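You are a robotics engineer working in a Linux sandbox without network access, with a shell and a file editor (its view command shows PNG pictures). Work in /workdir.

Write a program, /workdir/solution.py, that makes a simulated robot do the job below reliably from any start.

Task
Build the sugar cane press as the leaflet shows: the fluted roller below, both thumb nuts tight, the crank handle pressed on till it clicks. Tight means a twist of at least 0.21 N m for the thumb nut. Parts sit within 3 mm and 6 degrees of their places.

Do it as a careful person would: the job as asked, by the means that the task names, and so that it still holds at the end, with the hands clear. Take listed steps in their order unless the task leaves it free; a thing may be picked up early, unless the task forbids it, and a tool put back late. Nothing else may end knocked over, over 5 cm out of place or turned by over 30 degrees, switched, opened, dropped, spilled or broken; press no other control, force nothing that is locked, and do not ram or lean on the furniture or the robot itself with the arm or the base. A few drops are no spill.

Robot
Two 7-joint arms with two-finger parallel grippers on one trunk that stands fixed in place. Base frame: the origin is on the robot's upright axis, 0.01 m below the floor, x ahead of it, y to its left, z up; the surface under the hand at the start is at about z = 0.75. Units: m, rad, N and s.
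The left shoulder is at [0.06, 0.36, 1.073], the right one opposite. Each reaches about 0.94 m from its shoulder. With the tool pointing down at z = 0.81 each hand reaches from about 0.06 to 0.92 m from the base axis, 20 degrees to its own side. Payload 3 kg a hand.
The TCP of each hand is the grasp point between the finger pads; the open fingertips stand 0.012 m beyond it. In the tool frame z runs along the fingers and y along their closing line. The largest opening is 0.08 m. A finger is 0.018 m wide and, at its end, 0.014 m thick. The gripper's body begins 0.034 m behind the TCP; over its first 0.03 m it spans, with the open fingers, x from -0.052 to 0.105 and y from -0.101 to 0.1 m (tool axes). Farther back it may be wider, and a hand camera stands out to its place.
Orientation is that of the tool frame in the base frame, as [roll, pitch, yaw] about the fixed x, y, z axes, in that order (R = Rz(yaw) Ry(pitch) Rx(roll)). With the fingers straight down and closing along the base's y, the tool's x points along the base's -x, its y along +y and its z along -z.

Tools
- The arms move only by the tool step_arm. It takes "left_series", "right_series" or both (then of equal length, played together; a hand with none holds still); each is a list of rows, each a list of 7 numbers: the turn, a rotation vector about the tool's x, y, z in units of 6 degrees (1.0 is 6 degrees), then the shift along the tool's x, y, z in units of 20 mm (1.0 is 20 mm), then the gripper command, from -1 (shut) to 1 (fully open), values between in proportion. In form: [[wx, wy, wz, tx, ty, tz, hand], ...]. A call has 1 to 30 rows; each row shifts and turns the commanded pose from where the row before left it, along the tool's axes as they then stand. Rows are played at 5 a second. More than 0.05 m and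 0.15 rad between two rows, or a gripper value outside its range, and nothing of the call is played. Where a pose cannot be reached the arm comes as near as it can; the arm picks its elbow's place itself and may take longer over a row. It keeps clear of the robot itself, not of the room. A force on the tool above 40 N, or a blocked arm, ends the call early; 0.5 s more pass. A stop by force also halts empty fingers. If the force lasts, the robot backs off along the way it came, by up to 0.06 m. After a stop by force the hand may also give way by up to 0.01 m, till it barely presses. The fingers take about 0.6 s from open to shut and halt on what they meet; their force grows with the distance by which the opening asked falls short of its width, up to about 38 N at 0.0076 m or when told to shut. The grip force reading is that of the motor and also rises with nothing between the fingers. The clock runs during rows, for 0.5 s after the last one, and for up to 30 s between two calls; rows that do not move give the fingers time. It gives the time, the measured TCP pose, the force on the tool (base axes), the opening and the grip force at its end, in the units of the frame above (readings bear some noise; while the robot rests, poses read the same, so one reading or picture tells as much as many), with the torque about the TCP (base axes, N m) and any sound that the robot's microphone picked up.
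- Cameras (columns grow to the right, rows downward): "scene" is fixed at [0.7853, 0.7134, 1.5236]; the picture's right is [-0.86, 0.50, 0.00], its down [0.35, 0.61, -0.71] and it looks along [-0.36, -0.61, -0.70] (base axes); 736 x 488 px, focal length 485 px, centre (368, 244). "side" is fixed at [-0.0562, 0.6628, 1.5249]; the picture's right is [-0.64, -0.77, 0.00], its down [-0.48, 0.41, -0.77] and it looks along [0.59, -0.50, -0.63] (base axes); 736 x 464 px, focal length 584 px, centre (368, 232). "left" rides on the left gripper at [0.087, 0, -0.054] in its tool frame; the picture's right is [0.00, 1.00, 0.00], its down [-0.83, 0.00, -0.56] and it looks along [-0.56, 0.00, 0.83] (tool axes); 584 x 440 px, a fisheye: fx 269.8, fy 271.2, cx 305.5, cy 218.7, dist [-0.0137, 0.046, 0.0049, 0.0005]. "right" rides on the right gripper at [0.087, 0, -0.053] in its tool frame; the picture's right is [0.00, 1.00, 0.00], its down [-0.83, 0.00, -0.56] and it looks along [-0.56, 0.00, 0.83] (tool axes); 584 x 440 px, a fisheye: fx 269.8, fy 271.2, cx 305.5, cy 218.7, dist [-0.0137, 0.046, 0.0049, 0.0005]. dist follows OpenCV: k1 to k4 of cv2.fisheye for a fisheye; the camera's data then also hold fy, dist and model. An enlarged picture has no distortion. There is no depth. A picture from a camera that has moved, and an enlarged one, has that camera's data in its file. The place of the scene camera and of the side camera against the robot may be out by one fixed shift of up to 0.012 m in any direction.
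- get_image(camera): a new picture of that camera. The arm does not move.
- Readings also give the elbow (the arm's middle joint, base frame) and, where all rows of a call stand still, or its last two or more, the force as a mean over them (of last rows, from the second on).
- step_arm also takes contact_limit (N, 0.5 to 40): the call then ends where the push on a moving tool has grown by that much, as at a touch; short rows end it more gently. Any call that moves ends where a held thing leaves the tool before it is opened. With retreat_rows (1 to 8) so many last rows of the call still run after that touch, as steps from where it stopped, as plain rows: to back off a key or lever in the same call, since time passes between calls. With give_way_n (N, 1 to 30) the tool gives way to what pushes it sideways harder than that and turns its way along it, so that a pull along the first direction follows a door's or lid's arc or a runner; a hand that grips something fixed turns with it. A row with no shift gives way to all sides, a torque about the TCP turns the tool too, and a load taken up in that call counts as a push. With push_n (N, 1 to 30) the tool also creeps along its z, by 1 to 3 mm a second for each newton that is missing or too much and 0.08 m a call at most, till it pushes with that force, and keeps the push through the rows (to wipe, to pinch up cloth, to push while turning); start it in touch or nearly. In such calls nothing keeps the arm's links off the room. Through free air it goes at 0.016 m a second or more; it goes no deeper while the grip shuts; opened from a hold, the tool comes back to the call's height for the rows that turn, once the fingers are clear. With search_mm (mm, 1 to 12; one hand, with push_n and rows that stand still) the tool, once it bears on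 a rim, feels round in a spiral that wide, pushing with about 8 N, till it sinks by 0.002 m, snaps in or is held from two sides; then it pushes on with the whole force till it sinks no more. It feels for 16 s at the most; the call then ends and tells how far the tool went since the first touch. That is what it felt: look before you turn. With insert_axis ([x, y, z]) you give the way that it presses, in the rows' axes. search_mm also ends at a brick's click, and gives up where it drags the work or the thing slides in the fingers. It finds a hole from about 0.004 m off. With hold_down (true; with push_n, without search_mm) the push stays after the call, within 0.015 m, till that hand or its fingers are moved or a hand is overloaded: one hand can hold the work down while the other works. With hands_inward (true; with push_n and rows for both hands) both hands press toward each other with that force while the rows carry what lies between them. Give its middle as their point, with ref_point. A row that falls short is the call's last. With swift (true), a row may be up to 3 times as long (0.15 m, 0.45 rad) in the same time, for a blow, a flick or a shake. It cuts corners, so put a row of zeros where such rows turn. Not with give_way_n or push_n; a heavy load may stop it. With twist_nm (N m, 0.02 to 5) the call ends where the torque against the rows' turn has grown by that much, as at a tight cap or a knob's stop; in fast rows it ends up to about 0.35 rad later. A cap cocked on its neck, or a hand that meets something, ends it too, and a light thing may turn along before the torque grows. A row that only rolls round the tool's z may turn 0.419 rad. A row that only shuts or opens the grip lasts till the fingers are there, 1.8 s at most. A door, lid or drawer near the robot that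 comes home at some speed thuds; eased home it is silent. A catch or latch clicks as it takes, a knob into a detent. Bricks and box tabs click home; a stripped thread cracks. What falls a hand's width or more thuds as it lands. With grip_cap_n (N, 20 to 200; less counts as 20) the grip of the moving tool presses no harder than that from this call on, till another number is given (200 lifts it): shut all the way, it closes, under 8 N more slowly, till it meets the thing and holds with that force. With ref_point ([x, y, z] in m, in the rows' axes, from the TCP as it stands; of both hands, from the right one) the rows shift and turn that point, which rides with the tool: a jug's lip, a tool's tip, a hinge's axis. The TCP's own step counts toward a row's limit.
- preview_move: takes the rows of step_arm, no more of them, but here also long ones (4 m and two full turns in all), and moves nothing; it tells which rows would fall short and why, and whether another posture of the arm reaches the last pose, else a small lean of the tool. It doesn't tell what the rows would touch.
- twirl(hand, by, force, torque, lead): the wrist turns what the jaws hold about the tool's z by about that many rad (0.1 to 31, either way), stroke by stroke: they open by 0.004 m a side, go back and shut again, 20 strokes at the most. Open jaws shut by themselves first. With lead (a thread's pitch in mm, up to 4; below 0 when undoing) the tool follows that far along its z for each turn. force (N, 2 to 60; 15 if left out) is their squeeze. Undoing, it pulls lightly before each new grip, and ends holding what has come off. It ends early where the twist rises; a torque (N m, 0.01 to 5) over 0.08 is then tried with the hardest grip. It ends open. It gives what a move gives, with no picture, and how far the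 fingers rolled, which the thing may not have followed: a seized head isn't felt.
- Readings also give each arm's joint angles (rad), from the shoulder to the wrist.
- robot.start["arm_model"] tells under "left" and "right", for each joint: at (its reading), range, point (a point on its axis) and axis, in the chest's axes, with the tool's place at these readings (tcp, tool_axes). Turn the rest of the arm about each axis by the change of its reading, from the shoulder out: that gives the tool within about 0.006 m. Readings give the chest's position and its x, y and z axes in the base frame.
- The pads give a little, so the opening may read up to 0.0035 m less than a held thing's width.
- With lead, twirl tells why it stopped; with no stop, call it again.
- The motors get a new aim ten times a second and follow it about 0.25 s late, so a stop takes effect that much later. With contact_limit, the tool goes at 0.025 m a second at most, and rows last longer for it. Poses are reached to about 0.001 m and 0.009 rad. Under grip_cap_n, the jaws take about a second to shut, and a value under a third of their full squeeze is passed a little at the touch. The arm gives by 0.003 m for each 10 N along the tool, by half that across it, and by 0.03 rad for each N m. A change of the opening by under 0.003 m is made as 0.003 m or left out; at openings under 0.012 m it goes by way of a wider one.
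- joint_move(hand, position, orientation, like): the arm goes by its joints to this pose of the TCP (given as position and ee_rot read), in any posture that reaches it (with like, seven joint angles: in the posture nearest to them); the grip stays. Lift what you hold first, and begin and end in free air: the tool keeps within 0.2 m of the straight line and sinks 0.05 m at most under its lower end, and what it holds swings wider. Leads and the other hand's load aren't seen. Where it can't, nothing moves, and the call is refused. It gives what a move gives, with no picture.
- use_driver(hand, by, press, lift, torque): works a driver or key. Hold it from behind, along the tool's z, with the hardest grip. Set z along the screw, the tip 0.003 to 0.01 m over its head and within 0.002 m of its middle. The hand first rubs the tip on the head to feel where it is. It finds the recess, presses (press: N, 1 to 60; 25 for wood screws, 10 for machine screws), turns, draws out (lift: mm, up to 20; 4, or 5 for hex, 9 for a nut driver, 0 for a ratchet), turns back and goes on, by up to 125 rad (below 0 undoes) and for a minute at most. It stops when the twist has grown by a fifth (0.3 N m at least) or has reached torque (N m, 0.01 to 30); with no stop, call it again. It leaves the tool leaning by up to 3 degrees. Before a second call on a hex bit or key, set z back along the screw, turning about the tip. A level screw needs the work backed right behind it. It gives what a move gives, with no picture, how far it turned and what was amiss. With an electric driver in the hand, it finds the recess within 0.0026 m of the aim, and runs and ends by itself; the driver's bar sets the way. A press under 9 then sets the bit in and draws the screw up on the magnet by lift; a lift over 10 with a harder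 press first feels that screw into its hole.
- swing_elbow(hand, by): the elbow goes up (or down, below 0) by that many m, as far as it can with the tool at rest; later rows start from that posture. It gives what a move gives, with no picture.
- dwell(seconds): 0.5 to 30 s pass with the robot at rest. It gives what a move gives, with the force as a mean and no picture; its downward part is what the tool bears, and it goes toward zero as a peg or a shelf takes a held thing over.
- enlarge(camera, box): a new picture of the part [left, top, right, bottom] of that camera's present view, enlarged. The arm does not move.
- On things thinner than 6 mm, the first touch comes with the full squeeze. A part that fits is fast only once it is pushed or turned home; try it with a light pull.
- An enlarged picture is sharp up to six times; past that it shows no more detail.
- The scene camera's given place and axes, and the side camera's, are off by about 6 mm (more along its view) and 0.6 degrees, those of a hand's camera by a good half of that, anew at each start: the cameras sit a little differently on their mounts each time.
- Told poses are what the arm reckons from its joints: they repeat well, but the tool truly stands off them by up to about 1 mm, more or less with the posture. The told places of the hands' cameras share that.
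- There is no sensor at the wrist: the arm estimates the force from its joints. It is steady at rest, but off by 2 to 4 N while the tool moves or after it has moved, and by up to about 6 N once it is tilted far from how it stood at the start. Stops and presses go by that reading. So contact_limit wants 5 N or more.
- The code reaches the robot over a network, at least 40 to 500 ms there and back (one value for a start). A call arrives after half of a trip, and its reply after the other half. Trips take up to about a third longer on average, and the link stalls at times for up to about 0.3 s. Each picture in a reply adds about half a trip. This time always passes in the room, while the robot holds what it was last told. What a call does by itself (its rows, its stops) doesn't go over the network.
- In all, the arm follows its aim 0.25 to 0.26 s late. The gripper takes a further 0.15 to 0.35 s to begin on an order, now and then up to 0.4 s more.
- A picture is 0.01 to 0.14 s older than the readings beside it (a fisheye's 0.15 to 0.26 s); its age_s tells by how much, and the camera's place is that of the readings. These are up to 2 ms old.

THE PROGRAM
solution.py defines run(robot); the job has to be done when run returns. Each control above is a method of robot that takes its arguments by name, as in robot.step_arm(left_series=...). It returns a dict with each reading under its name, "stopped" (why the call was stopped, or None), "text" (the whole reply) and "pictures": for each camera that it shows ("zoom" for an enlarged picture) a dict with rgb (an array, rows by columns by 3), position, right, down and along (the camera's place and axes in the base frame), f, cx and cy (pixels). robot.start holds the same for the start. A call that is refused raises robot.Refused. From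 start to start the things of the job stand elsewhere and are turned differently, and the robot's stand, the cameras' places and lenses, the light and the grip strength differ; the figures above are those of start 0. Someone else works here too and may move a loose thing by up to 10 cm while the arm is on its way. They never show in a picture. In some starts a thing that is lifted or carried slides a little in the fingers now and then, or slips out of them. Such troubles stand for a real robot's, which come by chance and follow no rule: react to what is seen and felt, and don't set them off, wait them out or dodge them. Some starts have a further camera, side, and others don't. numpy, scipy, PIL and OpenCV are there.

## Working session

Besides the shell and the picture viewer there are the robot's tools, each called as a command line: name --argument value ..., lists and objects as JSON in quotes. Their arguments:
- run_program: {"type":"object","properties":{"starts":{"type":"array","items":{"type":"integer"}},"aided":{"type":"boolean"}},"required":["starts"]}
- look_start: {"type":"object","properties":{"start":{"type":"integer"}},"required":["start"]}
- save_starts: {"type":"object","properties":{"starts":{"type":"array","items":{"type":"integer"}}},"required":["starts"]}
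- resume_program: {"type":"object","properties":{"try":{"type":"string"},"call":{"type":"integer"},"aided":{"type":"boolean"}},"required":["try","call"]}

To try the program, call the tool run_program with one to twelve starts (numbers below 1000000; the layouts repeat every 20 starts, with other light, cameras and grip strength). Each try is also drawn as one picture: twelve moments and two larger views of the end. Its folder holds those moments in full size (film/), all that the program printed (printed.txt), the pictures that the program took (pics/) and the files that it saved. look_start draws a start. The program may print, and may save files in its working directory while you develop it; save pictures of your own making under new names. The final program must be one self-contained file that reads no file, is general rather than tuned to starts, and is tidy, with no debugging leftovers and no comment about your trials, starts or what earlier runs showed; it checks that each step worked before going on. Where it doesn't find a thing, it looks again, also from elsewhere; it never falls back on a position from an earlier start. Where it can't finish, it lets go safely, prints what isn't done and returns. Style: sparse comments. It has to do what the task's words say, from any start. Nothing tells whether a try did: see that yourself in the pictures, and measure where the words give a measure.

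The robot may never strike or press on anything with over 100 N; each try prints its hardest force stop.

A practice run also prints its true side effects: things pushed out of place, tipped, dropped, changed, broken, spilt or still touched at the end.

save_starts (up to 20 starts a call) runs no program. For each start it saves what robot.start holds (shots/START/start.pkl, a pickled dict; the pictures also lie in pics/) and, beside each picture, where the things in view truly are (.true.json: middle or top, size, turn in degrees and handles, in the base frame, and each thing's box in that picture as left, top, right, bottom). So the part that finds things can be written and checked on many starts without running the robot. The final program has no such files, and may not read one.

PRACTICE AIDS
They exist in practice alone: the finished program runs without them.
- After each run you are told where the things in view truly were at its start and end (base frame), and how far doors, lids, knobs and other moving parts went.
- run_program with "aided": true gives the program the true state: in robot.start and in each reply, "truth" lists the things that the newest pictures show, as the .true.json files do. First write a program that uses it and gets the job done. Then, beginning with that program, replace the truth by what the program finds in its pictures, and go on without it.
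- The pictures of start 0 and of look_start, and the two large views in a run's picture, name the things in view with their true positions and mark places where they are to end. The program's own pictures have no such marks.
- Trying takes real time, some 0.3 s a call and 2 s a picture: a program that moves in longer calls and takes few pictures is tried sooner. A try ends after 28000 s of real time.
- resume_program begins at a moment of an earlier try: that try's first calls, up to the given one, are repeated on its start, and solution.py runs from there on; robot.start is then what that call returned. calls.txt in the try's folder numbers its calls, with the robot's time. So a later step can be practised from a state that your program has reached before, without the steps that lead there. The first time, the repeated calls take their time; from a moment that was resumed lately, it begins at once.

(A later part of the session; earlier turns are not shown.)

```bash
cd /workdir && ls && wc -l src/*.py && cat src/a_geom.py src/b_parts.py
```

```text
build.sh
core.py
eye0.pkl
frames.pkl
lay.py
lib0.py
measure.py
mk.py
mont.py
o1.txt
o2.txt
off.py
offv.py
pics
runs
shots
solution.py
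src
src_v1
start0
starts.txt
t1.py
t2.py
t3.py
t4.py
t5.py
tile.py
tr.py
tri.py
why.py
  245 src/a_geom.py
  206 src/b_parts.py
  330 src/c_vision.py
  192 src/d_arm.py
  654 src/e_task.py
   54 src/x_collect.py
   54 src/x_dev.py
   18 src/x_run.py
 1753 total
"""Builds the sugar cane press in the leaflet's order, guided by edge models of its parts."""
import contextlib
import dataclasses
import functools
import heapq
import itertools

import cv2
import numpy as np
from scipy.ndimage import maximum_filter1d
from scipy.optimize import least_squares
from scipy.spatial.transform import Rotation

MM = 0.001
DEG = np.pi / 180


# ---------------------------------------------------------------- poses

def spin(vector):
    return Rotation.from_rotvec(vector).as_matrix()


def spin_of(matrix):
    return Rotation.from_matrix(matrix).as_rotvec()


def pose(position=(0, 0, 0), turn=np.eye(3)):
    T = np.eye(4)
    T[:3, :3], T[:3, 3] = turn, position
    return T


def shift(x=0.0, y=0.0, z=0.0):
    return pose((x, y, z))


def rx(angle):
    return pose(turn=spin((angle, 0, 0)))


def ry(angle):
    return pose(turn=spin((0, angle, 0)))


def rz(angle):
    return pose(turn=spin((0, 0, angle)))


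def inv(T):
    return pose(-T[:3, :3].T @ T[:3, 3], T[:3, :3].T)


def carry(T, points):
    return np.asarray(points) @ T[:3, :3].T + T[:3, 3]


def nudged(T, step):
    """T shifted by step[:3] and turned by step[3:] about its own origin, both in the outer axes."""
    return pose(T[:3, 3] + step[:3], spin(step[3:]) @ T[:3, :3])


def offset(A, B):
    """The nudge that takes A to B."""
    return np.r_[B[:3, 3] - A[:3, 3], spin_of(B[:3, :3] @ A[:3, :3].T)]


def apart(A, B):
    step = offset(A, B)
    return np.linalg.norm(step[:3]), np.linalg.norm(step[3:])


def heading(T):
    return np.arctan2(T[1, 0], T[0, 0])


def levelled(T):
    return pose(T[:3, 3]) @ rz(heading(T))


def unit(v):
    return v / np.maximum(np.linalg.norm(v, axis=-1, keepdims=True), 1e-12)


def dot(a, b):
    return np.einsum("...i,...i->...", a, b)


UP = np.array([0, 0, 1.0])
DOWN = ry(np.pi)


# ---------------------------------------------------------------- solid models

class Prism:
    """Outlines (mm; holes run clockwise) drawn out along one axis."""

    def __init__(self, loops, lo, hi, axis=2, bevel=0.0):
        self.loops = [np.asarray(loop, float) * MM for loop in loops]
        self.lo, self.hi = sorted((lo * MM, hi * MM))
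        self.bevel = bevel * MM
        self.order = [(axis + 1) % 3, (axis + 2) % 3, axis]
        self.corner = np.vstack(self.loops)
        self.side = np.vstack([np.roll(loop, -1, 0) - loop for loop in self.loops])
        self.least, self.most = self.corner.min(0), self.corner.max(0)

    def edges(self, spacing):
        """Rows of point, tangent, the two faces' normals, smoothness and bevel."""
        rows, up, back = [], np.array([0, 0, 1.0]), np.argsort(self.order)

        def add(a, b, at, n1, n2, smooth):
            for t in at:
                vectors = (a + t * (b - a), unit(b - a), n1, n2)
                rows.append(np.r_[np.concatenate([v[back] for v in vectors]), smooth, self.bevel * (not smooth)])

        def spread(length):
            n = max(1, round(length / spacing))
            return (np.arange(n) + 0.5) / n

        for loop in self.loops:
            sides = np.roll(loop, -1, 0) - loop
            normals = unit(np.c_[sides[:, 1], -sides[:, 0], 0 * sides[:, 0]])
            for i, (a, side, normal) in enumerate(zip(loop, sides, normals)):
                length = np.linalg.norm(side)
                smooth = normal @ normals[i - 1] > 0.9
                if not smooth or i % max(1, round(spacing / length)) == 0:
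                    for z, cap in ((self.lo, -up), (self.hi, up)):
                        add(np.r_[a, z], np.r_[a + side, z], spread(length), normal, cap, False)
                if sides[i - 1] @ normal[:2] > 0:
                    add(np.r_[a, self.lo], np.r_[a, self.hi], spread(self.hi - self.lo), normal, normals[i - 1], smooth)
        return np.array(rows)

    def crossings(self, start, way):
        gap = self.corner - start[:, None]
        det = way[:, None, 0] * self.side[:, 1] - way[:, None, 1] * self.side[:, 0] + 1e-20
        t = (gap[..., 0] * self.side[:, 1] - gap[..., 1] * self.side[:, 0]) / det
        s = (gap[..., 0] * way[:, None, 1] - gap[..., 1] * way[:, None, 0]) / det
        return ((t > 0) & (t < 1) & (s >= 0) & (s < 1)).sum(1)

    def encloses(self, flat):
        return self.crossings(flat, np.tile([1.0, 0.37], (len(flat), 1))) % 2 == 1

    def blocks(self, a, b):
        """Whether each segment from a to b passes through the solid."""
        way = (b - a)[:, self.order]
        a = a[:, self.order]
        ends = (np.array([[self.lo], [self.hi]]) - a[:, 2]) / (way[:, 2] + 1e-15)
        t0, t1 = np.maximum(ends.min(0), 0), np.minimum(ends.max(0), 1)
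        p, q = a[:, :2] + t0[:, None] * way[:, :2], a[:, :2] + t1[:, None] * way[:, :2]
        hit = (t0 < t1) & (np.maximum(p, q) > self.least).all(1) & (np.minimum(p, q) < self.most).all(1)
        if hit.any():
            hit[hit] = (self.crossings(p[hit], (q - p)[hit]) > 0) | self.encloses(p[hit])
        return hit

    def distance(self, points, reach):
        """The least distance of the points from the solid (below 0 inside), or reach if that is less."""
        p = points[:, self.order]
        along = np.maximum(self.lo - p[:, 2], p[:, 2] - self.hi)
        near = (along < reach) & (np.maximum(self.least - p[:, :2], p[:, :2] - self.most).max(1) < reach)
        if not near.any():
            return reach
        flat, along = p[near, :2], along[near]
        gap = flat[:, None] - self.corner
        t = np.clip(dot(gap, self.side) / dot(self.side, self.side), 0, 1)
        across = np.linalg.norm(gap - t[..., None] * self.side, axis=2).min(1) * (1 - 2 * self.encloses(flat))
        outside = np.hypot(np.maximum(along, 0), np.maximum(across, 0))
        return min(reach, (outside + np.minimum(np.maximum(along, across), 0)).min())


def arc(u, v, radius, start=0.0, end=352.5, step=7.5):
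    angles = np.linspace(start, end, round(abs(end - start) / step) + 1) * DEG
    return list(zip(u + radius * np.cos(angles), v + radius * np.sin(angles)))


def rect(u0, u1, v0, v1):
    (u0, u1), (v0, v1) = sorted((u0, u1)), sorted((v0, v1))
    return [(u0, v0), (u1, v0), (u1, v1), (u0, v1)]


def rounded(u, v, radius):
    corners = ((1, 1), (-1, 1), (-1, -1), (1, -1))
    return [p for k, (a, b) in enumerate(corners)
            for p in arc(a * (u - radius), b * (v - radius), radius, 90 * k, 90 * k + 90, 15)]


def box(x0, x1, y0, y1, z0, z1, bevel=0.0):
    return Prism([rect(x0, x1, y0, y1)], z0, z1, bevel=bevel)


def disc(x, y, radius, z0, z1, bevel=0.0):
    return Prism([arc(x, y, radius)], z0, z1, bevel=bevel)


def shaft(radius, y0, y1, x=0.0, bevel=0.0):
    return Prism([arc(0, x, radius)], y0, y1, axis=1, bevel=bevel)


class Model:
    """A union of prisms, with points along its edges."""

    def __init__(self, solids, spacing=2.03):
        self.solids, self.shells = solids, []
        rows = []
        for solid in solids:
            edges = solid.edges(spacing * MM)
            point, n1, n2 = edges[:, :3], edges[:, 6:9], edges[:, 9:12]
            self.shells.append(point)
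            buried = np.zeros(len(edges), bool)
            for probe in (point + (n1 - 0.5 * n2) * 0.2 * MM, point + (n2 - 0.5 * n1) * 0.2 * MM):
                for other in solids:
                    if other is not solid:
                        buried |= other.blocks(probe, probe + 1e-7)
            rows.append(edges[~buried])
        rows = np.vstack(rows)
        self.point, self.tangent, self.n1, self.n2 = (rows[:, k:k + 3] for k in (0, 3, 6, 9))
        self.smooth, self.bevel = rows[:, 12] > 0, rows[:, 13:]
        self.middle = (self.point.min(0) + self.point.max(0)) / 2
        self.radius = np.linalg.norm(self.point - self.middle, axis=1).max()

    def hides(self, points, eye):
        hidden = np.zeros(len(points), bool)
        for solid in self.solids:
            hidden[~hidden] = solid.blocks(points[~hidden], eye[None])
        return hidden

    def outline(self, eye):
        """Index, place and is-a-silhouette of the edge points that can be seen from eye."""
        sight = unit(eye - self.point)
        f1, f2 = dot(self.n1, sight), dot(self.n2, sight)
        rim = (f1 > 0) != (f2 > 0)
        index = np.flatnonzero(rim | (~self.smooth & (np.minimum(f1, f2) > 0.06)))
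        both = self.n1[index] + self.n2[index]
        free = ~self.hides(self.point[index] + both * 0.05 * MM, eye)
        index, both = index[free], both[free]
        out = unit(np.cross(self.tangent[index], sight[index]))
        out = np.where(rim[index, None], out * np.sign(dot(out, both))[:, None], unit(both))
        return index, self.point[index] + self.bevel[index] * (out - both), rim[index]

    def distance(self, points, reach):
        points = points[np.linalg.norm(points - self.middle, axis=1) < self.radius + max(reach, 0)]
        for solid in self.solids if len(points) else ():
            reach = solid.distance(points, reach)
        return reach


# ---------------------------------------------------------------- the kit (mm)
# Press axes: x from the feed plate to the back, y from the crank along the rollers, z up from the table.

SIGNS = list(itertools.product((1, -1), repeat=2))


def frame_solids():
    solids = [box(-79.9, 79.9, -94.9, 94.9, 0, 8, 3)]
    for a, b in SIGNS:
        solids += [disc(67 * a, 82 * b, 4.5, 8, 9.5), box(13.15 * a, 26.9 * a, 60.03 * b, 69.97 * b, 8, 157.3, 1.1),
                   box(-46 + 3.25 * a, -46 + 7.3 * a, 45.1 * b, 58.95 * b, 8, 99.8)]
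    saddle = [(8, -19), (79.9, -19)] + arc(79.9, 0, 7.35, 270, 90, 15) + [(79.9, 19), (8, 19)]
    for a in (1, -1):
        solids += [disc(20 * a, 65 * a, 3, 157.3, 180, 1), box(66.7 * a, 71.3 * a, -30, 30, 8, 13.5, 0.5),
                   Prism([saddle], 54 * a, 76 * a, axis=1),
                   box(-49.25, -42.75, 54 * a, 58.95 * a, 8, 96.1), box(-49.25, -42.75, 45.1 * a, 54 * a, 8, 56)]
    return solids


def block_solids(height, saddle):
    top = arc(0, height, 7.37, 360, 180, 15) if saddle else []
    core = [(-12.55, 0)] + arc(0, 0, 7.37, 180, 0, 15) + [(12.55, 0), (12.55, height)] + top + [(-12.55, height)]
    cheeks = [box(12.55 * a, 19 * a, 5.7 * b, 11 * b, 0, height, 0.87) for a, b in SIGNS]
    return [Prism([[(z, x) for x, z in core[::-1]]], -11, 11, axis=1)] + cheeks


def roller_solids(radius, reach):
    return [shaft(radius, -39.4, 39.4, bevel=0.5), shaft(11, -52, 52, bevel=1), shaft(6.9, -reach, 76, bevel=0.5)]


FRAME = Model(frame_solids())
LONG_END = Model([shaft(6.9, -96, -76), shaft(4.8, -111, -96, bevel=1)], 1.03)
ROLLER_REST = Model([box(-43, 43, -37, 37, -31.2, -18.2)])
PLATE_REST = Model([box(-25, 25, -45, 45, -6, 0, 0.5)] + [box(3 * a, 12 * a, -45, 45, 0, 18, 1) for a in (1, -1)])
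LEAFLET = Model([Prism([[(0, -96), (265, 53), (0, 96)]], -210, 210, axis=1)], 6.1)
SURROUNDINGS = Model([box(420, 520, -720, 900, 0, 900), box(-700, 420, -720, -620, 0, 900),
                      box(-250, 420, 630, 900, 0, 120)], 20)
BENCH_TOP = np.array([(-0.25, -0.62), (0.42, 0.63)])

HALF_TURN = [np.eye(4), rz(np.pi)]
TILTS = (0, 7, -7, 14, -14, 22, -22, 30, -30, 38, -38)
ALL_ROUND = (*range(0, 360, 18), 45, 135, 225, 315)


def flipped(symmetries, height):
    return symmetries + [S @ shift(z=height * MM) @ rx(np.pi) for S in symmetries]


class Hold:
    """The tool's pose G in a part's axes, the part's width there, and the openings to take it and to let it go."""

    def __init__(self, G, width, cost):
        self.G, self.width, self.cost = G, width, cost
        self.wide, self.loose = min(max(width + 0.016, 0.024), 0.08), min(max(width + 0.007, 0.013), 0.08)

    def fits(self, width):
        return max(self.width - 4.5 * MM, 0.8 * MM) < width < self.width + 2 * MM


def holds(points, across, width, tilts=TILTS, cost=0.0):
    """Holds at the points (the best first) with the fingers closing along x or y, tilted about that line."""
    return [Hold(pose(np.multiply(point, MM)) @ rz(yaw * DEG) @ ry(tilt * DEG) @ DOWN, width * MM, cost + 0.1 * (k > 0))
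            for k, point in enumerate(points) for yaw in {"x": (90, 270), "y": (0, 180)}[across] for tilt in tilts]


class Kind:
    """A sort of part.

    seats: its places in the press. faces: (turn, height, yaw period) of the ways it can lie, the usual one first.
    fitting, moving: the holds for putting it into its seat, and for setting it down elsewhere or on another face.
    stages: heights over the seat at which it is lined up. play: how nearly it has to be lined up.
    short: how far from its seat it may be let go, to slide or be turned home. rest: what it usually lies on.
    """

    def __init__(self, name, model, symmetries, seats, faces, fitting, moving, stages, play=0.35, short=0, rest=None):
        self.name, self.model, self.symmetries, self.rest = name, model, symmetries, rest
        self.seats = [pose(np.array(seat) * MM) for seat in seats]
        self.faces = [(shift(z=height * MM) @ turn, period * DEG) for turn, height, period in faces]
        self.fitting, self.moving = fitting, moving
        self.stages, self.play, self.short = np.array(stages) * MM, play * MM, short * MM


UPRIGHT, ON_SIDE, ON_END, UPTURNED = np.eye(4), rx(np.pi / 2), ry(np.pi / 2), rx(np.pi)

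PAN = Kind(
    "juice pan",
    Model([Prism([rounded(64.8, 40.6, 8), rounded(63.8, 39.6, 7)[::-1]], 3, 27.7),
           Prism([rounded(64.8, 40.6, 8)], 0, 3, bevel=3)]),
    HALF_TURN, seats=[(0, 0, 8)], faces=[(UPRIGHT, 0, 180)],
    fitting=[hold for x in (63.6, -63.6) for hold in holds([(x, y, 22) for y in (0, 12, -12)], "x", 3)],
    moving=holds([(0, 39.4, 22)], "y", 3) + holds([(63.6, 0, 22)], "x", 3), stages=(105, 14), play=0.6)
FLUTED = Kind(
    "fluted roller", Model(roller_solids(23.7, 96) + [shaft(4.8, -111, -96, bevel=1)], 1.53),
    [np.eye(4)], seats=[(0, 0, 79.6)], faces=[(UPRIGHT, 31.2, 360), (UPRIGHT, 23.7, 360)],
    fitting=holds([(0, y, 2) for y in (-2, -8, 6)], "x", 47.4), moving=holds([(0, -2, 2)], "x", 47.4),
    stages=(95, 18), play=0.7, rest=ROLLER_REST)
SMOOTH = Kind(
    "smooth roller", Model(roller_solids(24, 76), 1.53),
    HALF_TURN, seats=[(0, 0, 132.6)], faces=[(UPRIGHT, 31.2, 180), (UPRIGHT, 24, 180)],
    fitting=holds([(0, y, 2) for y in (0, -7, 7)], "x", 48), moving=holds([(0, 0, 2)], "x", 48),
    stages=(42, 18), play=0.7, rest=ROLLER_REST)
TALL = Kind(
    "tall block", Model(block_solids(53, True), 1.03),
    flipped(HALF_TURN, 53), seats=[(0, 65, 80), (0, -65, 80)],
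    faces=[(UPRIGHT, 0, 180), (ON_SIDE, 11, 180), (ON_END, 19, 180)],
    fitting=holds([(0, 0, 48)], "y", 22),
    moving=holds([(0, 0, 38), (8, 0, 35)], "y", 22, ALL_ROUND) + holds([(0, 0, 40), (0, 10, 32)], "x", 38, ALL_ROUND)
    + holds([(0, 0, 54)], "y", 22, range(-40, 41, 4), 0.3) + holds([(0, 0, 54)], "x", 38, range(-40, 41, 4), 0.3),
    stages=(106, 82), short=26)
SHORT = Kind(
    "short block", Model(block_solids(23.6, False), 1.03),
    HALF_TURN, seats=[(0, 65, 133), (0, -65, 133)],
    faces=[(UPRIGHT, 0, 180), (ON_SIDE, 11, 360), (ON_END, 19, 360), (UPTURNED, 23.6, 180)],
    fitting=holds([(0, 0, 26)], "y", 22),
    moving=holds([(0, 0, 20), (8, 0, 20), (11, 0, 4)], "y", 22, ALL_ROUND)
    + holds([(0, 0, 20), (0, 9, 20), (0, 9, 4)], "x", 38, ALL_ROUND),
    stages=(53, 29), short=16)
BRIDGE = Kind(
    "top bridge",
    Model([Prism([rect(-28, 28, -80, 80), arc(20, 65, 3.85)[::-1], arc(-20, -65, 3.85)[::-1]], 0, 8),
           box(-7, 7, -29.8, 29.8, 8, 26, 2.5)], 1.53),
    HALF_TURN, seats=[(0, 0, 157.3)], faces=[(UPRIGHT, 0, 180)],
    fitting=holds([(0, 0, 25)], "x", 14), moving=holds([(0, 0, 25)], "x", 14) + holds([(0, 0, 25)], "y", 59.6),
    stages=(38, 27))
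NUT = Kind(
    "thumb nut", Model([disc(0, 0, 13.9, 6.5, 20.2, 2), disc(0, 0, 8.9, 0, 6.5)], 1.03),
    [rz(a * DEG) for a in range(0, 360, 15)], seats=[(20, 65, 165.3), (-20, -65, 165.3)],
    faces=[(UPRIGHT, 0, 1), (UPTURNED, 20.2, 1), (ON_SIDE, 13.9, 360)],
    fitting=holds([(0, 0, 16)], "x", 27.8, TILTS[:7])[:7],
    moving=holds([(0, 0, 17), (0, 4, 16), (0, -4, 16), (0, 4, 6), (0, -4, 6)], "x", 27.8, ALL_ROUND),
    stages=(30, 19), short=7)
PLATE = Kind(
    "feed plate",
    Model([Prism([rect(-52, 52, 0, 100), arc(20, 50.2, 14)[::-1], arc(-20, 50.2, 14)[::-1]], -2.5, 2.5, axis=0)], 1.03),
    flipped(HALF_TURN, 100), seats=[(-46, 0, 56)], faces=[(UPRIGHT, 6, 180), (ON_END, 2.5, 180)],
    fitting=holds([(0, 0, 100)], "x", 5), moving=[], stages=(62, 49), short=28, rest=PLATE_REST)
CRANK = Kind(
    "crank handle",
    Model([shaft(12, -26, 0, bevel=1), box(0, 58, -26, -20, -8, 8, 0.8), shaft(12, -70, -26, x=50, bevel=4)], 1.03),
    [np.eye(4)], seats=[(0, -95, 79.6)], faces=[(UPRIGHT, 12, 360), (UPTURNED, 12, 360)],
    fitting=holds([(50, -50, 3)], "x", 24) + holds([(50, -50, -3)], "x", 24, np.add(TILTS, 180)),
    moving=holds([(50, -48, 5)], "x", 24) + holds([(50, -48, -5)], "x", 24, np.add(TILTS, 180))
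    + holds([(50, -45, 5), (50, -45, -5)], "y", 50, ALL_ROUND), stages=(31, 20))
ORDER = [PAN, FLUTED, TALL, SMOOTH, SHORT, BRIDGE, NUT, PLATE, CRANK]


class Thing:
    def __init__(self, model, T, kind=None, score=0.0, face=None):
        self.model, self.T, self.kind, self.score, self.face = model, T, kind, score, face

    @property
    def middle(self):
        return carry(self.T, self.model.middle)

    def points(self, every=1):
        return carry(self.T, self.model.point[::every])

    def distance(self, points, reach):
        return self.model.distance(carry(inv(self.T), points), reach)

    def overlaps(self, other):
        def depth(a, b):
            return a.distance(np.vstack([b.middle + (b.points(3) - b.middle) * s for s in (0.2, 0.6, 1)]), 0)
        return min(depth(self, other), depth(other, self)) < -1.5 * MM or np.linalg.norm(self.middle - other.middle) < 0.02


# ---------------------------------------------------------------- the gripper (mm, tool axes)

def finger_solids(width, grown=0.0):
    g, y = grown, width / MM / 2
    loop = [(y, 12 + g), (y, -6.5 - g), (y + 9 - g, -7.5 - g), (y + 11 - g, -34), (y + 25.5 + g, -34),
            (y + 25.5 + g, -22), (y + 14.5 + g, -6), (y + 14.5 + g, 12 + g)]
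    return [Prism([outline], -9.3 - g, 9.3 + g, axis=0) for outline in (loop, [(-u, v) for u, v in loop[::-1]])]


def lattice(x0, x1, y0, y1, z0, z1, step):
    """Points over the faces of a box."""
    axes = [np.linspace(a, b, int(np.ceil((b - a) / step)) + 1) for a, b in ((x0, x1), (y0, y1), (z0, z1))]
    points = np.stack(np.meshgrid(*axes), -1).reshape(-1, 3)
    return points[((points == points.min(0)) | (points == points.max(0))).any(1)] * MM


HAND_BODY = np.vstack([
    lattice(-20, 20, -101, 101, -46, -34, 5), lattice(-24, 24, -101, 101, -70, -58, 12),
    lattice(-30, 30, -101, 101, -125, -85, 14), lattice(-52, -28, -22, 22, -79, -45, 6),
    carry(shift(0.088, 0, -0.0655) @ ry(-34.4 * DEG), lattice(-12.5, 12.5, -11.5, 11.5, -12.5, 12.5, 5)),
    carry(shift(0.052, 0, -0.080) @ ry(-24 * DEG), lattice(-28, 28, -5, 5, -5, 5, 5)),
    [(x * MM, y * MM, -z * MM) for z in range(105, 260, 12) for x, y in arc(0, 0, 45, end=345, step=15)],
    carry(rz(45 * DEG), lattice(40, 90, -28, 28, -140, -105, 12))])

# Middles of spheres that cover the wrist and forearm: toward the elbow, and along the wrist's axis.
FOREARM = np.array([(0, -8), (0, 22), (0, 52), (0, 82), (45, 82), (90, 76), (135, 66), (180, 45), (220, 10), (270, 0)]) * MM
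FOREARM_RADIUS = 0.052


def finger_points(width):
    pad = np.vstack([lattice(-9, 9, 0, 14.5, -6.5, 12, 4), lattice(-10, 10, 14, 20, -15, -14, 4),
                     lattice(-10.5, 10.5, 12, 25.5, -34, -22, 5)]) + [0, width / 2, 0]
    return np.vstack([pad, pad * [1, -1, 1]])


def hand_screen(T, width):
    """The parts of the hand that hide things from its camera."""
    return Thing(Model(finger_solids(width, 1.5) + [box(-20, 20, -101, 101, -90, -34.5)], 50), T)
```

```bash
cd /workdir && cat src/c_vision.py
```

```text
# ---------------------------------------------------------------- seeing

def edge_field(lab, blur):
    """Per pixel, the direction of the colour edge as (cos, sin) of twice its angle, scaled by its clarity."""
    gx, gy = cv2.Scharr(lab, -1, 1, 0) / 32, cv2.Scharr(lab, -1, 0, 1) / 32
    xx, yy, xy = (cv2.GaussianBlur(dot(a, b), (0, 0), blur) for a, b in ((gx, gx), (gy, gy), (gx, gy)))
    return np.dstack([xx - yy, 2 * xy]) / (xx + yy + 1.6 ** 2)[..., None]


def sample(image, pixels, how=cv2.INTER_LINEAR):
    pixels = pixels.astype(np.float32)
    return cv2.remap(image, pixels[..., 0], pixels[..., 1], how)


def grid(**axes):
    """All nudges over the given (half range, step) of x, y, z, rx, ry, rz."""
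    spans = [axes.get(name, (0, 1)) for name in ("x", "y", "z", "rx", "ry", "rz")]
    values = [np.arange(-round(half / step), round(half / step) + 1) * step for half, step in spans]
    return np.stack(np.meshgrid(*values), -1).reshape(-1, 6).astype(float)


def in_axes(turn):
    return np.kron(np.eye(2), turn)


class View:
    """An undistorted picture; mount is the camera's offset from its told place, shared by all its views."""

    def __init__(self, picture, mount, screen=None):
        u, _, v = np.linalg.svd(np.c_[picture["right"], picture["down"], picture["along"]])
        self.told, self.mount, self.screen = pose(picture["position"], u @ v), mount, screen
        self.f, self.centre = picture["f"], np.array([picture["cx"], picture["cy"]]) - 0.5
        lab = cv2.cvtColor(np.asarray(picture["rgb"], np.float32) / 255, cv2.COLOR_RGB2Lab)
        self.lab = cv2.GaussianBlur(lab, (0, 0), 0.7)
        self.size = np.array(lab.shape[1::-1])
        self.fields = {}
        self.picture, self.call = picture, DEV["calls"]  #dev

    @property
    def T(self):
        return self.told @ pose(self.mount[:3], spin(self.mount[3:]))

    def project(self, points):
        local = carry(inv(self.T), points)
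        return local[..., :2] / np.maximum(local[..., 2:], 1e-3) * self.f + self.centre

    def shows(self, points, border=3):
        pixels = self.project(points)
        return ((pixels > border) & (pixels < self.size - 1 - border)).all(-1)

    def pixel_size(self, point):
        return max(carry(inv(self.T), point)[2], 0.03) / self.f

    def field(self, level):
        if level not in self.fields:
            lab = self.lab
            for _ in range(level):
                lab = cv2.pyrDown(lab)
            self.fields[level] = edge_field(lab / np.float32(1.25 ** level), 0.7)
        return self.fields[level]

    def nearest_edges(self, pixels, normals, reach):
        """Signed distance along each normal to the likeliest edge, and that edge's clarity."""
        steps = np.arange(-np.ceil(reach) - 1, np.ceil(reach) + 1.01, 0.5)
        line = pixels[:, None] + steps[:, None] * normals[:, None]
        beside = (normals[:, ::-1] * [1.5, -1.5])[:, None]
        colours = sum(sample(self.lab, line + k * beside, cv2.INTER_CUBIC) for k in (-1, 0, 1)) / 3
        slope, steps = np.linalg.norm(colours[:, 2:] - colours[:, :-2], axis=2), steps[2:-2]
        before, here, after = slope[:, :-2], slope[:, 1:-1], slope[:, 2:]
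        merit = ((here > before) & (here >= after)) * here ** 0.7 * np.exp(-0.5 * (steps / (0.6 * reach)) ** 2)
        best = np.arange(len(pixels)), merit.argmax(1)
        a, b, c = before[best], here[best], after[best]
        distance = steps[best[1]] + 0.5 * np.clip(0.5 * (a - c) / (a - 2 * b + c - 1e-9), -1, 1)
        return distance, np.clip((b - 0.8) / 2.2, 0, 1) * (merit[best] > 0)


class Outline:
    """The edge points of a model that one view can show."""

    def __init__(self, model, T, view, screens=(), most=700):
        self.view, eye = view, view.T[:3, 3]
        index, points, rim = model.outline(carry(inv(T), eye))
        keep = view.shows(carry(T, points))
        for screen in [*screens, *filter(None, [view.screen])]:
            to_screen = inv(screen.T)
            keep[keep] = ~screen.model.hides(carry(to_screen @ T, points[keep]), carry(to_screen, eye))
        sight = unit(carry(inv(T), eye) - points)
        length = np.linalg.norm(np.cross(model.tangent[index], sight), axis=1)
        self.share = keep.mean()
        keep = np.flatnonzero(keep & (length > 0.15))
        keep = keep[::len(keep) // most + 1]
        self.points, self.tangents = points[keep], model.tangent[index[keep]]
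        self.weights = np.where(rim[keep], 1, 0.4) * length[keep]
        self.pixel = view.pixel_size(carry(T, self.points.mean(0) if len(keep) else model.middle))

    def placed(self, T):
        points = carry(T, self.points)
        pixels = self.view.project(points)
        along = unit(self.view.project(carry(T, self.points + 1e-4 * self.tangents)) - pixels)
        return points, pixels, along[:, ::-1] * [-1, 1]


def outlines(model, T, views, screens=(), most=700):
    found = [Outline(model, T, view, screens, most) for view in views]
    return [outline for outline in found if len(outline.points) >= 15]


def sweep(model, T, views, steps, grain, screens=(), pivot=None):
    """The best of many trial nudges of T about the pivot; grain is how far apart they lie."""
    pivot = carry(T, model.middle) if pivot is None else pivot
    turns, total = spin(steps[:, 3:]), np.zeros(len(steps))
    for outline in outlines(model, T, views, screens, 250):
        points, _, n = outline.placed(T)
        level = int(np.clip(np.round(np.log2(grain / outline.pixel / 2)), 0, 4))
        pixels = outline.view.project((points - pivot) @ turns.transpose(0, 2, 1) + pivot + steps[:, None, :3])
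        wanted = np.c_[n[:, 0] ** 2 - n[:, 1] ** 2, 2 * n[:, 0] * n[:, 1]]
        total += dot(sample(outline.view.field(level), pixels / 2 ** level), wanted) @ outline.weights
    best = np.argmax(total - 1e-6 * np.abs(steps).sum(1))
    return pose(pivot + steps[best, :3], turns[best]) @ pose(-pivot) @ T


def fit(model, T, views, spread, reach, screens=(), axes=np.eye(3), expected=None):
    """Pulls the model onto the edges within reach. Gives its pose, the share of edges met and their information."""
    expected = T if expected is None else expected
    prior = in_axes(axes) @ np.diag(1 / np.square(spread)) @ in_axes(axes).T
    for k, scale in enumerate((1, 0.8, 0.6, 0.45, 0.3, 0.2, 0, 0)):
        if k in (0, 3):
            seen = outlines(model, T, views, screens)
        information, pull, met, count = np.zeros((6, 6)), np.zeros(6), 0.0, 1e-9
        for outline in seen:
            view = outline.view
            window = max(2.5, max(reach * scale, 0.6 * MM) / outline.pixel)
            points, pixels, normals = outline.placed(T)
            miss, clarity = view.nearest_edges(pixels, normals, window)
            slope = np.stack([dot(view.project(points + 1e-6 * e) - pixels, normals) for e in np.eye(3)], 1) / 1e-6
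            rows = np.c_[slope, np.cross(points - T[:3, 3], slope)]
            weight = outline.weights * clarity / (1 + (2.5 * miss / window) ** 2) ** 2 / (0.5 * window) ** 2
            information += rows.T @ (rows * weight[:, None])
            pull += rows.T @ (weight * miss)
            if scale == 0:
                field = sample(view.field(0), (pixels + miss[:, None] * normals)[None])[0]
                wanted = np.c_[normals[:, 0] ** 2 - normals[:, 1] ** 2, 2 * normals[:, 0] * normals[:, 1]]
                met += outline.weights @ (clarity * (np.abs(miss) < 0.6 * window) * (dot(unit(field), wanted) > 0.75))
                count += outline.weights.sum()
        T = nudged(T, np.linalg.solve(information + prior, pull + prior @ offset(T, expected)))
    return T, met / count, information


ON_TABLE = np.array([0.02, 0.02, 0.0004, 0.002, 0.002, 0.3])
STANDING = np.array([0.005, 0.005, 0.002, 0.0005, 0.0005, 0.1])
GRIPPED = np.array([0.001, 0.001, 0.001, 0.005, 0.01, 0.01])
ANCHORED = np.array([0.002, 0.002, 0.001, 0.001, 0.001, 0.002])
RESTING = np.array([0.002, 0.002, 0.00005, 0.002, 0.002, 0.02])
GUIDED = np.array([0.0002, 0.0002, 0.003, 0.005, 0.005, 0.005])
HINGED = np.array([0.001, 0.002, 0.001, 0.002, 0.1, 0.002])
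LOOSE = np.array([0.01, 0.01, 0.01, 0.02, 0.02, 0.1])


class Chart:
    """Edges of several views, drawn on level planes over the table, for finding shapes anywhere on it."""
    CELL, BINS = 1.5 * MM, 12

    def __init__(self, views, table):
        self.table, self.sheets, self.layers = table, [], {}
        fine = self.CELL / 2
        for view in views:
            eye = view.T[:3, 3]
            rays = np.c_[(np.array(SIGNS).clip(0) * view.size - view.centre) / view.f, np.ones(4)] @ view.T[:3, :3].T
            corners = eye[:2] + np.clip(rays[:, :2] / np.maximum(-rays[:, 2:], 0.05), -1.1, 1.1) * (eye[2] - table)
            origin = corners.min(0)
            x, y = np.meshgrid(*(np.arange(a, b + 4 * fine, fine) for a, b in zip(origin, corners.max(0))))
            points = np.dstack([x, y, np.full_like(x, table)])
            valid = view.shows(points[::2, ::2], 5)
            if view.screen:
                to_screen = inv(view.screen.T)
                valid[valid] = ~view.screen.model.hides(carry(to_screen, points[::2, ::2][valid]), carry(to_screen, eye))
            field = cv2.pyrDown(edge_field(sample(view.lab, view.project(points)), 1.0))
            slant = np.hypot(x - eye[0], y - eye[1])[::2, ::2] / (eye[2] - table)
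            weight = (valid / (0.15 + slant ** 2)).astype(np.float32)
            self.sheets.append((np.dstack([field * weight[..., None], weight]), origin, eye))
        self.origin = np.min([origin for _, origin, _ in self.sheets], 0)
        far = np.max([origin + np.array(sheet.shape[1::-1]) * self.CELL for sheet, origin, _ in self.sheets], 0)
        self.size = tuple(int(n) for n in (far - self.origin) / self.CELL)

    def layer(self, level):
        """For each edge direction, how well it is met at level * 4 mm over the table."""
        if level not in self.layers:
            total = 0
            for sheet, origin, eye in self.sheets:
                scale = 1 - level * 4 * MM / (eye[2] - self.table)
                corner = (eye[:2] + (origin - eye[:2]) * scale - self.origin) / self.CELL
                total = total + cv2.warpAffine(sheet, np.c_[np.eye(2) * scale, corner], self.size)
            field = total[..., :2] / (total[..., 2:] + 1e-3)
            angles = np.arange(self.BINS, dtype=np.float32) * np.float32(2 * np.pi / self.BINS)
            self.layers[level] = [np.maximum(100 * (field[..., 0] * np.cos(a) + field[..., 1] * np.sin(a)), -40)
                                  .astype(np.int8) for a in angles]
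        return self.layers[level]

    def candidates(self, model, face, period, count):
        """The likeliest poses of a model that lies on the given face."""
        face = shift(*-carry(face, model.middle)[:2]) @ face
        index, points, rim = model.outline(carry(inv(face), [0.002, 0.003, 5.0]))
        points, tangents = carry(face, points), model.tangent[index] @ face[:3, :3].T
        keep = np.flatnonzero(rim & (np.abs(tangents[:, 2]) < 0.9))
        angles = np.arctan2(tangents[keep, 1], tangents[keep, 0]) + np.pi / 2
        rarity = np.cumsum((np.cos(2 * (angles[:, None] - angles)) > 0.5).sum(1) ** -0.6)
        chosen = np.searchsorted(rarity, (np.arange(64) + 0.5) / 64 * rarity[-1])
        points, angles = points[keep[chosen]], angles[chosen]
        radius = np.hypot(*points[:, :2].T).max()
        pad, (width, height) = int(radius / self.CELL) + 2, self.size
        yaws = np.linspace(0, period, int(np.ceil(period / min(9 * DEG, 2.6 * self.CELL / radius))), endpoint=False)
        best, turn = np.full((height, width), -9999, np.int16), np.zeros((height, width), np.int16)
        layers = [self.layer(round(z / (4 * MM))) for z in points[:, 2]]
        for k, yaw in enumerate(yaws):
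            total = np.zeros((height + 2 * pad, width + 2 * pad), np.int16)
            cells = pad - np.round(carry(rz(yaw), points)[:, :2] / self.CELL).astype(int)
            bins = np.round((angles + yaw) * self.BINS / np.pi).astype(int) % self.BINS
            for (u, v), b, layer in zip(cells, bins, layers):
                total[v:v + height, u:u + width] += layer[b]
            total = total[pad:-pad, pad:-pad]
            np.copyto(turn, k, where=total > best)
            np.maximum(best, total, out=best)
        found = []
        for _ in range(count):
            v, u = np.unravel_index(best.argmax(), best.shape)
            found.append(shift(*(self.origin + np.array([u, v]) * self.CELL), self.table) @ rz(yaws[turn[v, u]]) @ face)
            cv2.circle(best, (int(u), int(v)), 10, -9999, -1)
        return found


def best_views(model, T, views, count=3):
    points = carry(T, model.point[::9])
    merit = [view.shows(points).mean() - np.linalg.norm(view.T[:3, 3] - T[:3, 3]) for view in views]
    ranked = [views[k] for k in np.argsort(merit)[::-1][:count]]
    return [view for view in ranked if view.shows(points).mean() > 0.7]


def find_frame(views, table):
    """The press frame in any of the views, or None; the table's height need only be roughly known."""
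    found = []
    for view in views:
        for T in Chart([view], table).candidates(FRAME, UPRIGHT, np.pi, 3):
            for S in HALF_TURN:
                sight = unit(T[:3, 3] - view.T[:3, 3])
                steps = grid(x=(0.008, 0.002), y=(0.008, 0.002), z=(0.03, 0.01), rz=(3 * DEG, 1.5 * DEG))
                steps[:, :2] += steps[:, 2:3] * sight[:2] / sight[2]
                trial, score, _ = fit(FRAME, sweep(FRAME, T @ S, [view], steps, 0.003), [view], LOOSE, 0.004)
                found.append(Thing(FRAME, trial, score=score * view.shows(carry(trial, FRAME.point[::9])).mean()))
    best = max(found, key=lambda thing: thing.score)
    return best if best.score > 0.4 else None


def calibrate(frame, views, mount):
    """Sets the camera's mount from views of the frame. Gives the frame's pose, or None if they don't agree."""
    sightings = []
    for view in views:
        steps = grid(x=(0.02, 0.002), y=(0.02, 0.002), z=(0.016, 0.008)) @ in_axes(view.T[:3, :3]).T
        T, score, information = fit(FRAME, sweep(FRAME, frame, [view], steps, 0.003), [view], LOOSE, 0.004)
        T, score, information = fit(FRAME, T, [view], LOOSE, 0.002)
        if score > 0.35:
            doubt = np.linalg.inv(information) * 4 + np.diag(np.square([3e-4] * 3 + [1e-3] * 3))
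            sightings.append((view.told, inv(view.T) @ T, np.linalg.cholesky(np.linalg.inv(doubt)).T))
    if len(sightings) < 3:
        return None

    def misfit(x):
        camera = pose(x[:3], spin(x[3:6]))
        errors = [weight @ offset(nudged(frame, x[6:]), told @ camera @ seen) for told, seen, weight in sightings]
        return np.concatenate(errors + [x[:3] / 0.005, x[3:6] / 0.008])

    solution = least_squares(misfit, np.zeros(12), loss="soft_l1", f_scale=2.0, x_scale=MM)
    if np.median(np.abs(solution.fun)) > 2:
        return None
    mount[:] = solution.x[:6]
    return nudged(frame, solution.x[6:])



def find_leaflet(views, frame):
    """The leaflet behind the frame, by how much whiter it is just inside its rim than just outside."""
    def rim(inset):
        foot = [(-96 + inset, y, max(1.8 * inset, 0)) for y in range(-200, 201, 20)]
        sides = [(-96 + 0.562 * z, a * (210 - inset), z) for z in range(10, 200, 12) for a in (1, -1)]
        return np.array(foot + sides) * MM

    T = frame @ shift(x=0.3)
    whiteness = [view.lab[..., 0] - np.hypot(view.lab[..., 1], view.lab[..., 2]) for view in views]
    for steps, inset in ((grid(x=(0.1, 0.005), y=(0.15, 0.15), rz=(25 * DEG, 2 * DEG)), 5),
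                         (grid(y=(0.3, 0.004)), 5),
                         (grid(x=(0.008, MM), y=(0.006, 0.002), rz=(2 * DEG, 0.4 * DEG)), 2)):
        trials = np.array([T @ nudged(np.eye(4), step) for step in steps])
        inner, outer = (rim(d) @ trials[:, :3, :3].transpose(0, 2, 1) + trials[:, None, :3, 3] for d in (inset, -inset))
        total = sum(((sample(white, view.project(inner)) - sample(white, view.project(outer))).clip(-15, 15)
                     * view.shows(inner) * view.shows(outer)).sum(1) for view, white in zip(views, whiteness))
        T = trials[total.argmax()]
    return Thing(LEAFLET, T, score=total.max())


def likeness(kind, face, T, views, screens):
    """A part fitted near T, scored also by what tells it from its look-alikes."""
    T, score, _ = fit(kind.model, T, views, ON_TABLE, 0.003, screens)

    def seen(model, at, *more):
        return fit(model, at, views, ON_TABLE / 20, 0.002, [*screens, *more])[1]

    if kind is FLUTED:
        score = min(score, 0.2 + seen(LONG_END, T, Thing(SMOOTH.model, T)))
    elif kind is SMOOTH:
        score -= 0.3 * max(0, *(seen(LONG_END, T @ S, Thing(SMOOTH.model, T)) - 0.3 for S in HALF_TURN))
    elif kind is PLATE and face == 0:
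        score = (score + 2 * seen(PLATE_REST, T, Thing(PLATE.model, T))) / 3
    return Thing(kind.model, T, kind, score, face)


def find_parts(views, table, kinds, screens, any_face=False):
    """The parts of these kinds that lie on the table, the clearest first."""
    chart, claims, found = Chart(views, table), [], []
    steps = grid(x=(0.003, 0.0015), y=(0.003, 0.0015), rz=(6 * DEG, 2 * DEG))
    for kind in kinds:
        for face in range(len(kind.faces) if any_face else 1):
            for T in chart.candidates(kind.model, *kind.faces[face], 7):
                near = best_views(kind.model, T, views)
                if near:
                    claims.append(likeness(kind, face, sweep(kind.model, T, near, steps, 0.002, screens), near, screens))
    for claim in sorted(claims, key=lambda claim: (0.45 - claim.score) * claim.model.radius ** 0.5):
        if claim.score > 0.5 and not any(claim.overlaps(other) for other in [*found, *screens]):
            found.append(claim)
    return sorted(found, key=lambda part: -part.score)
```

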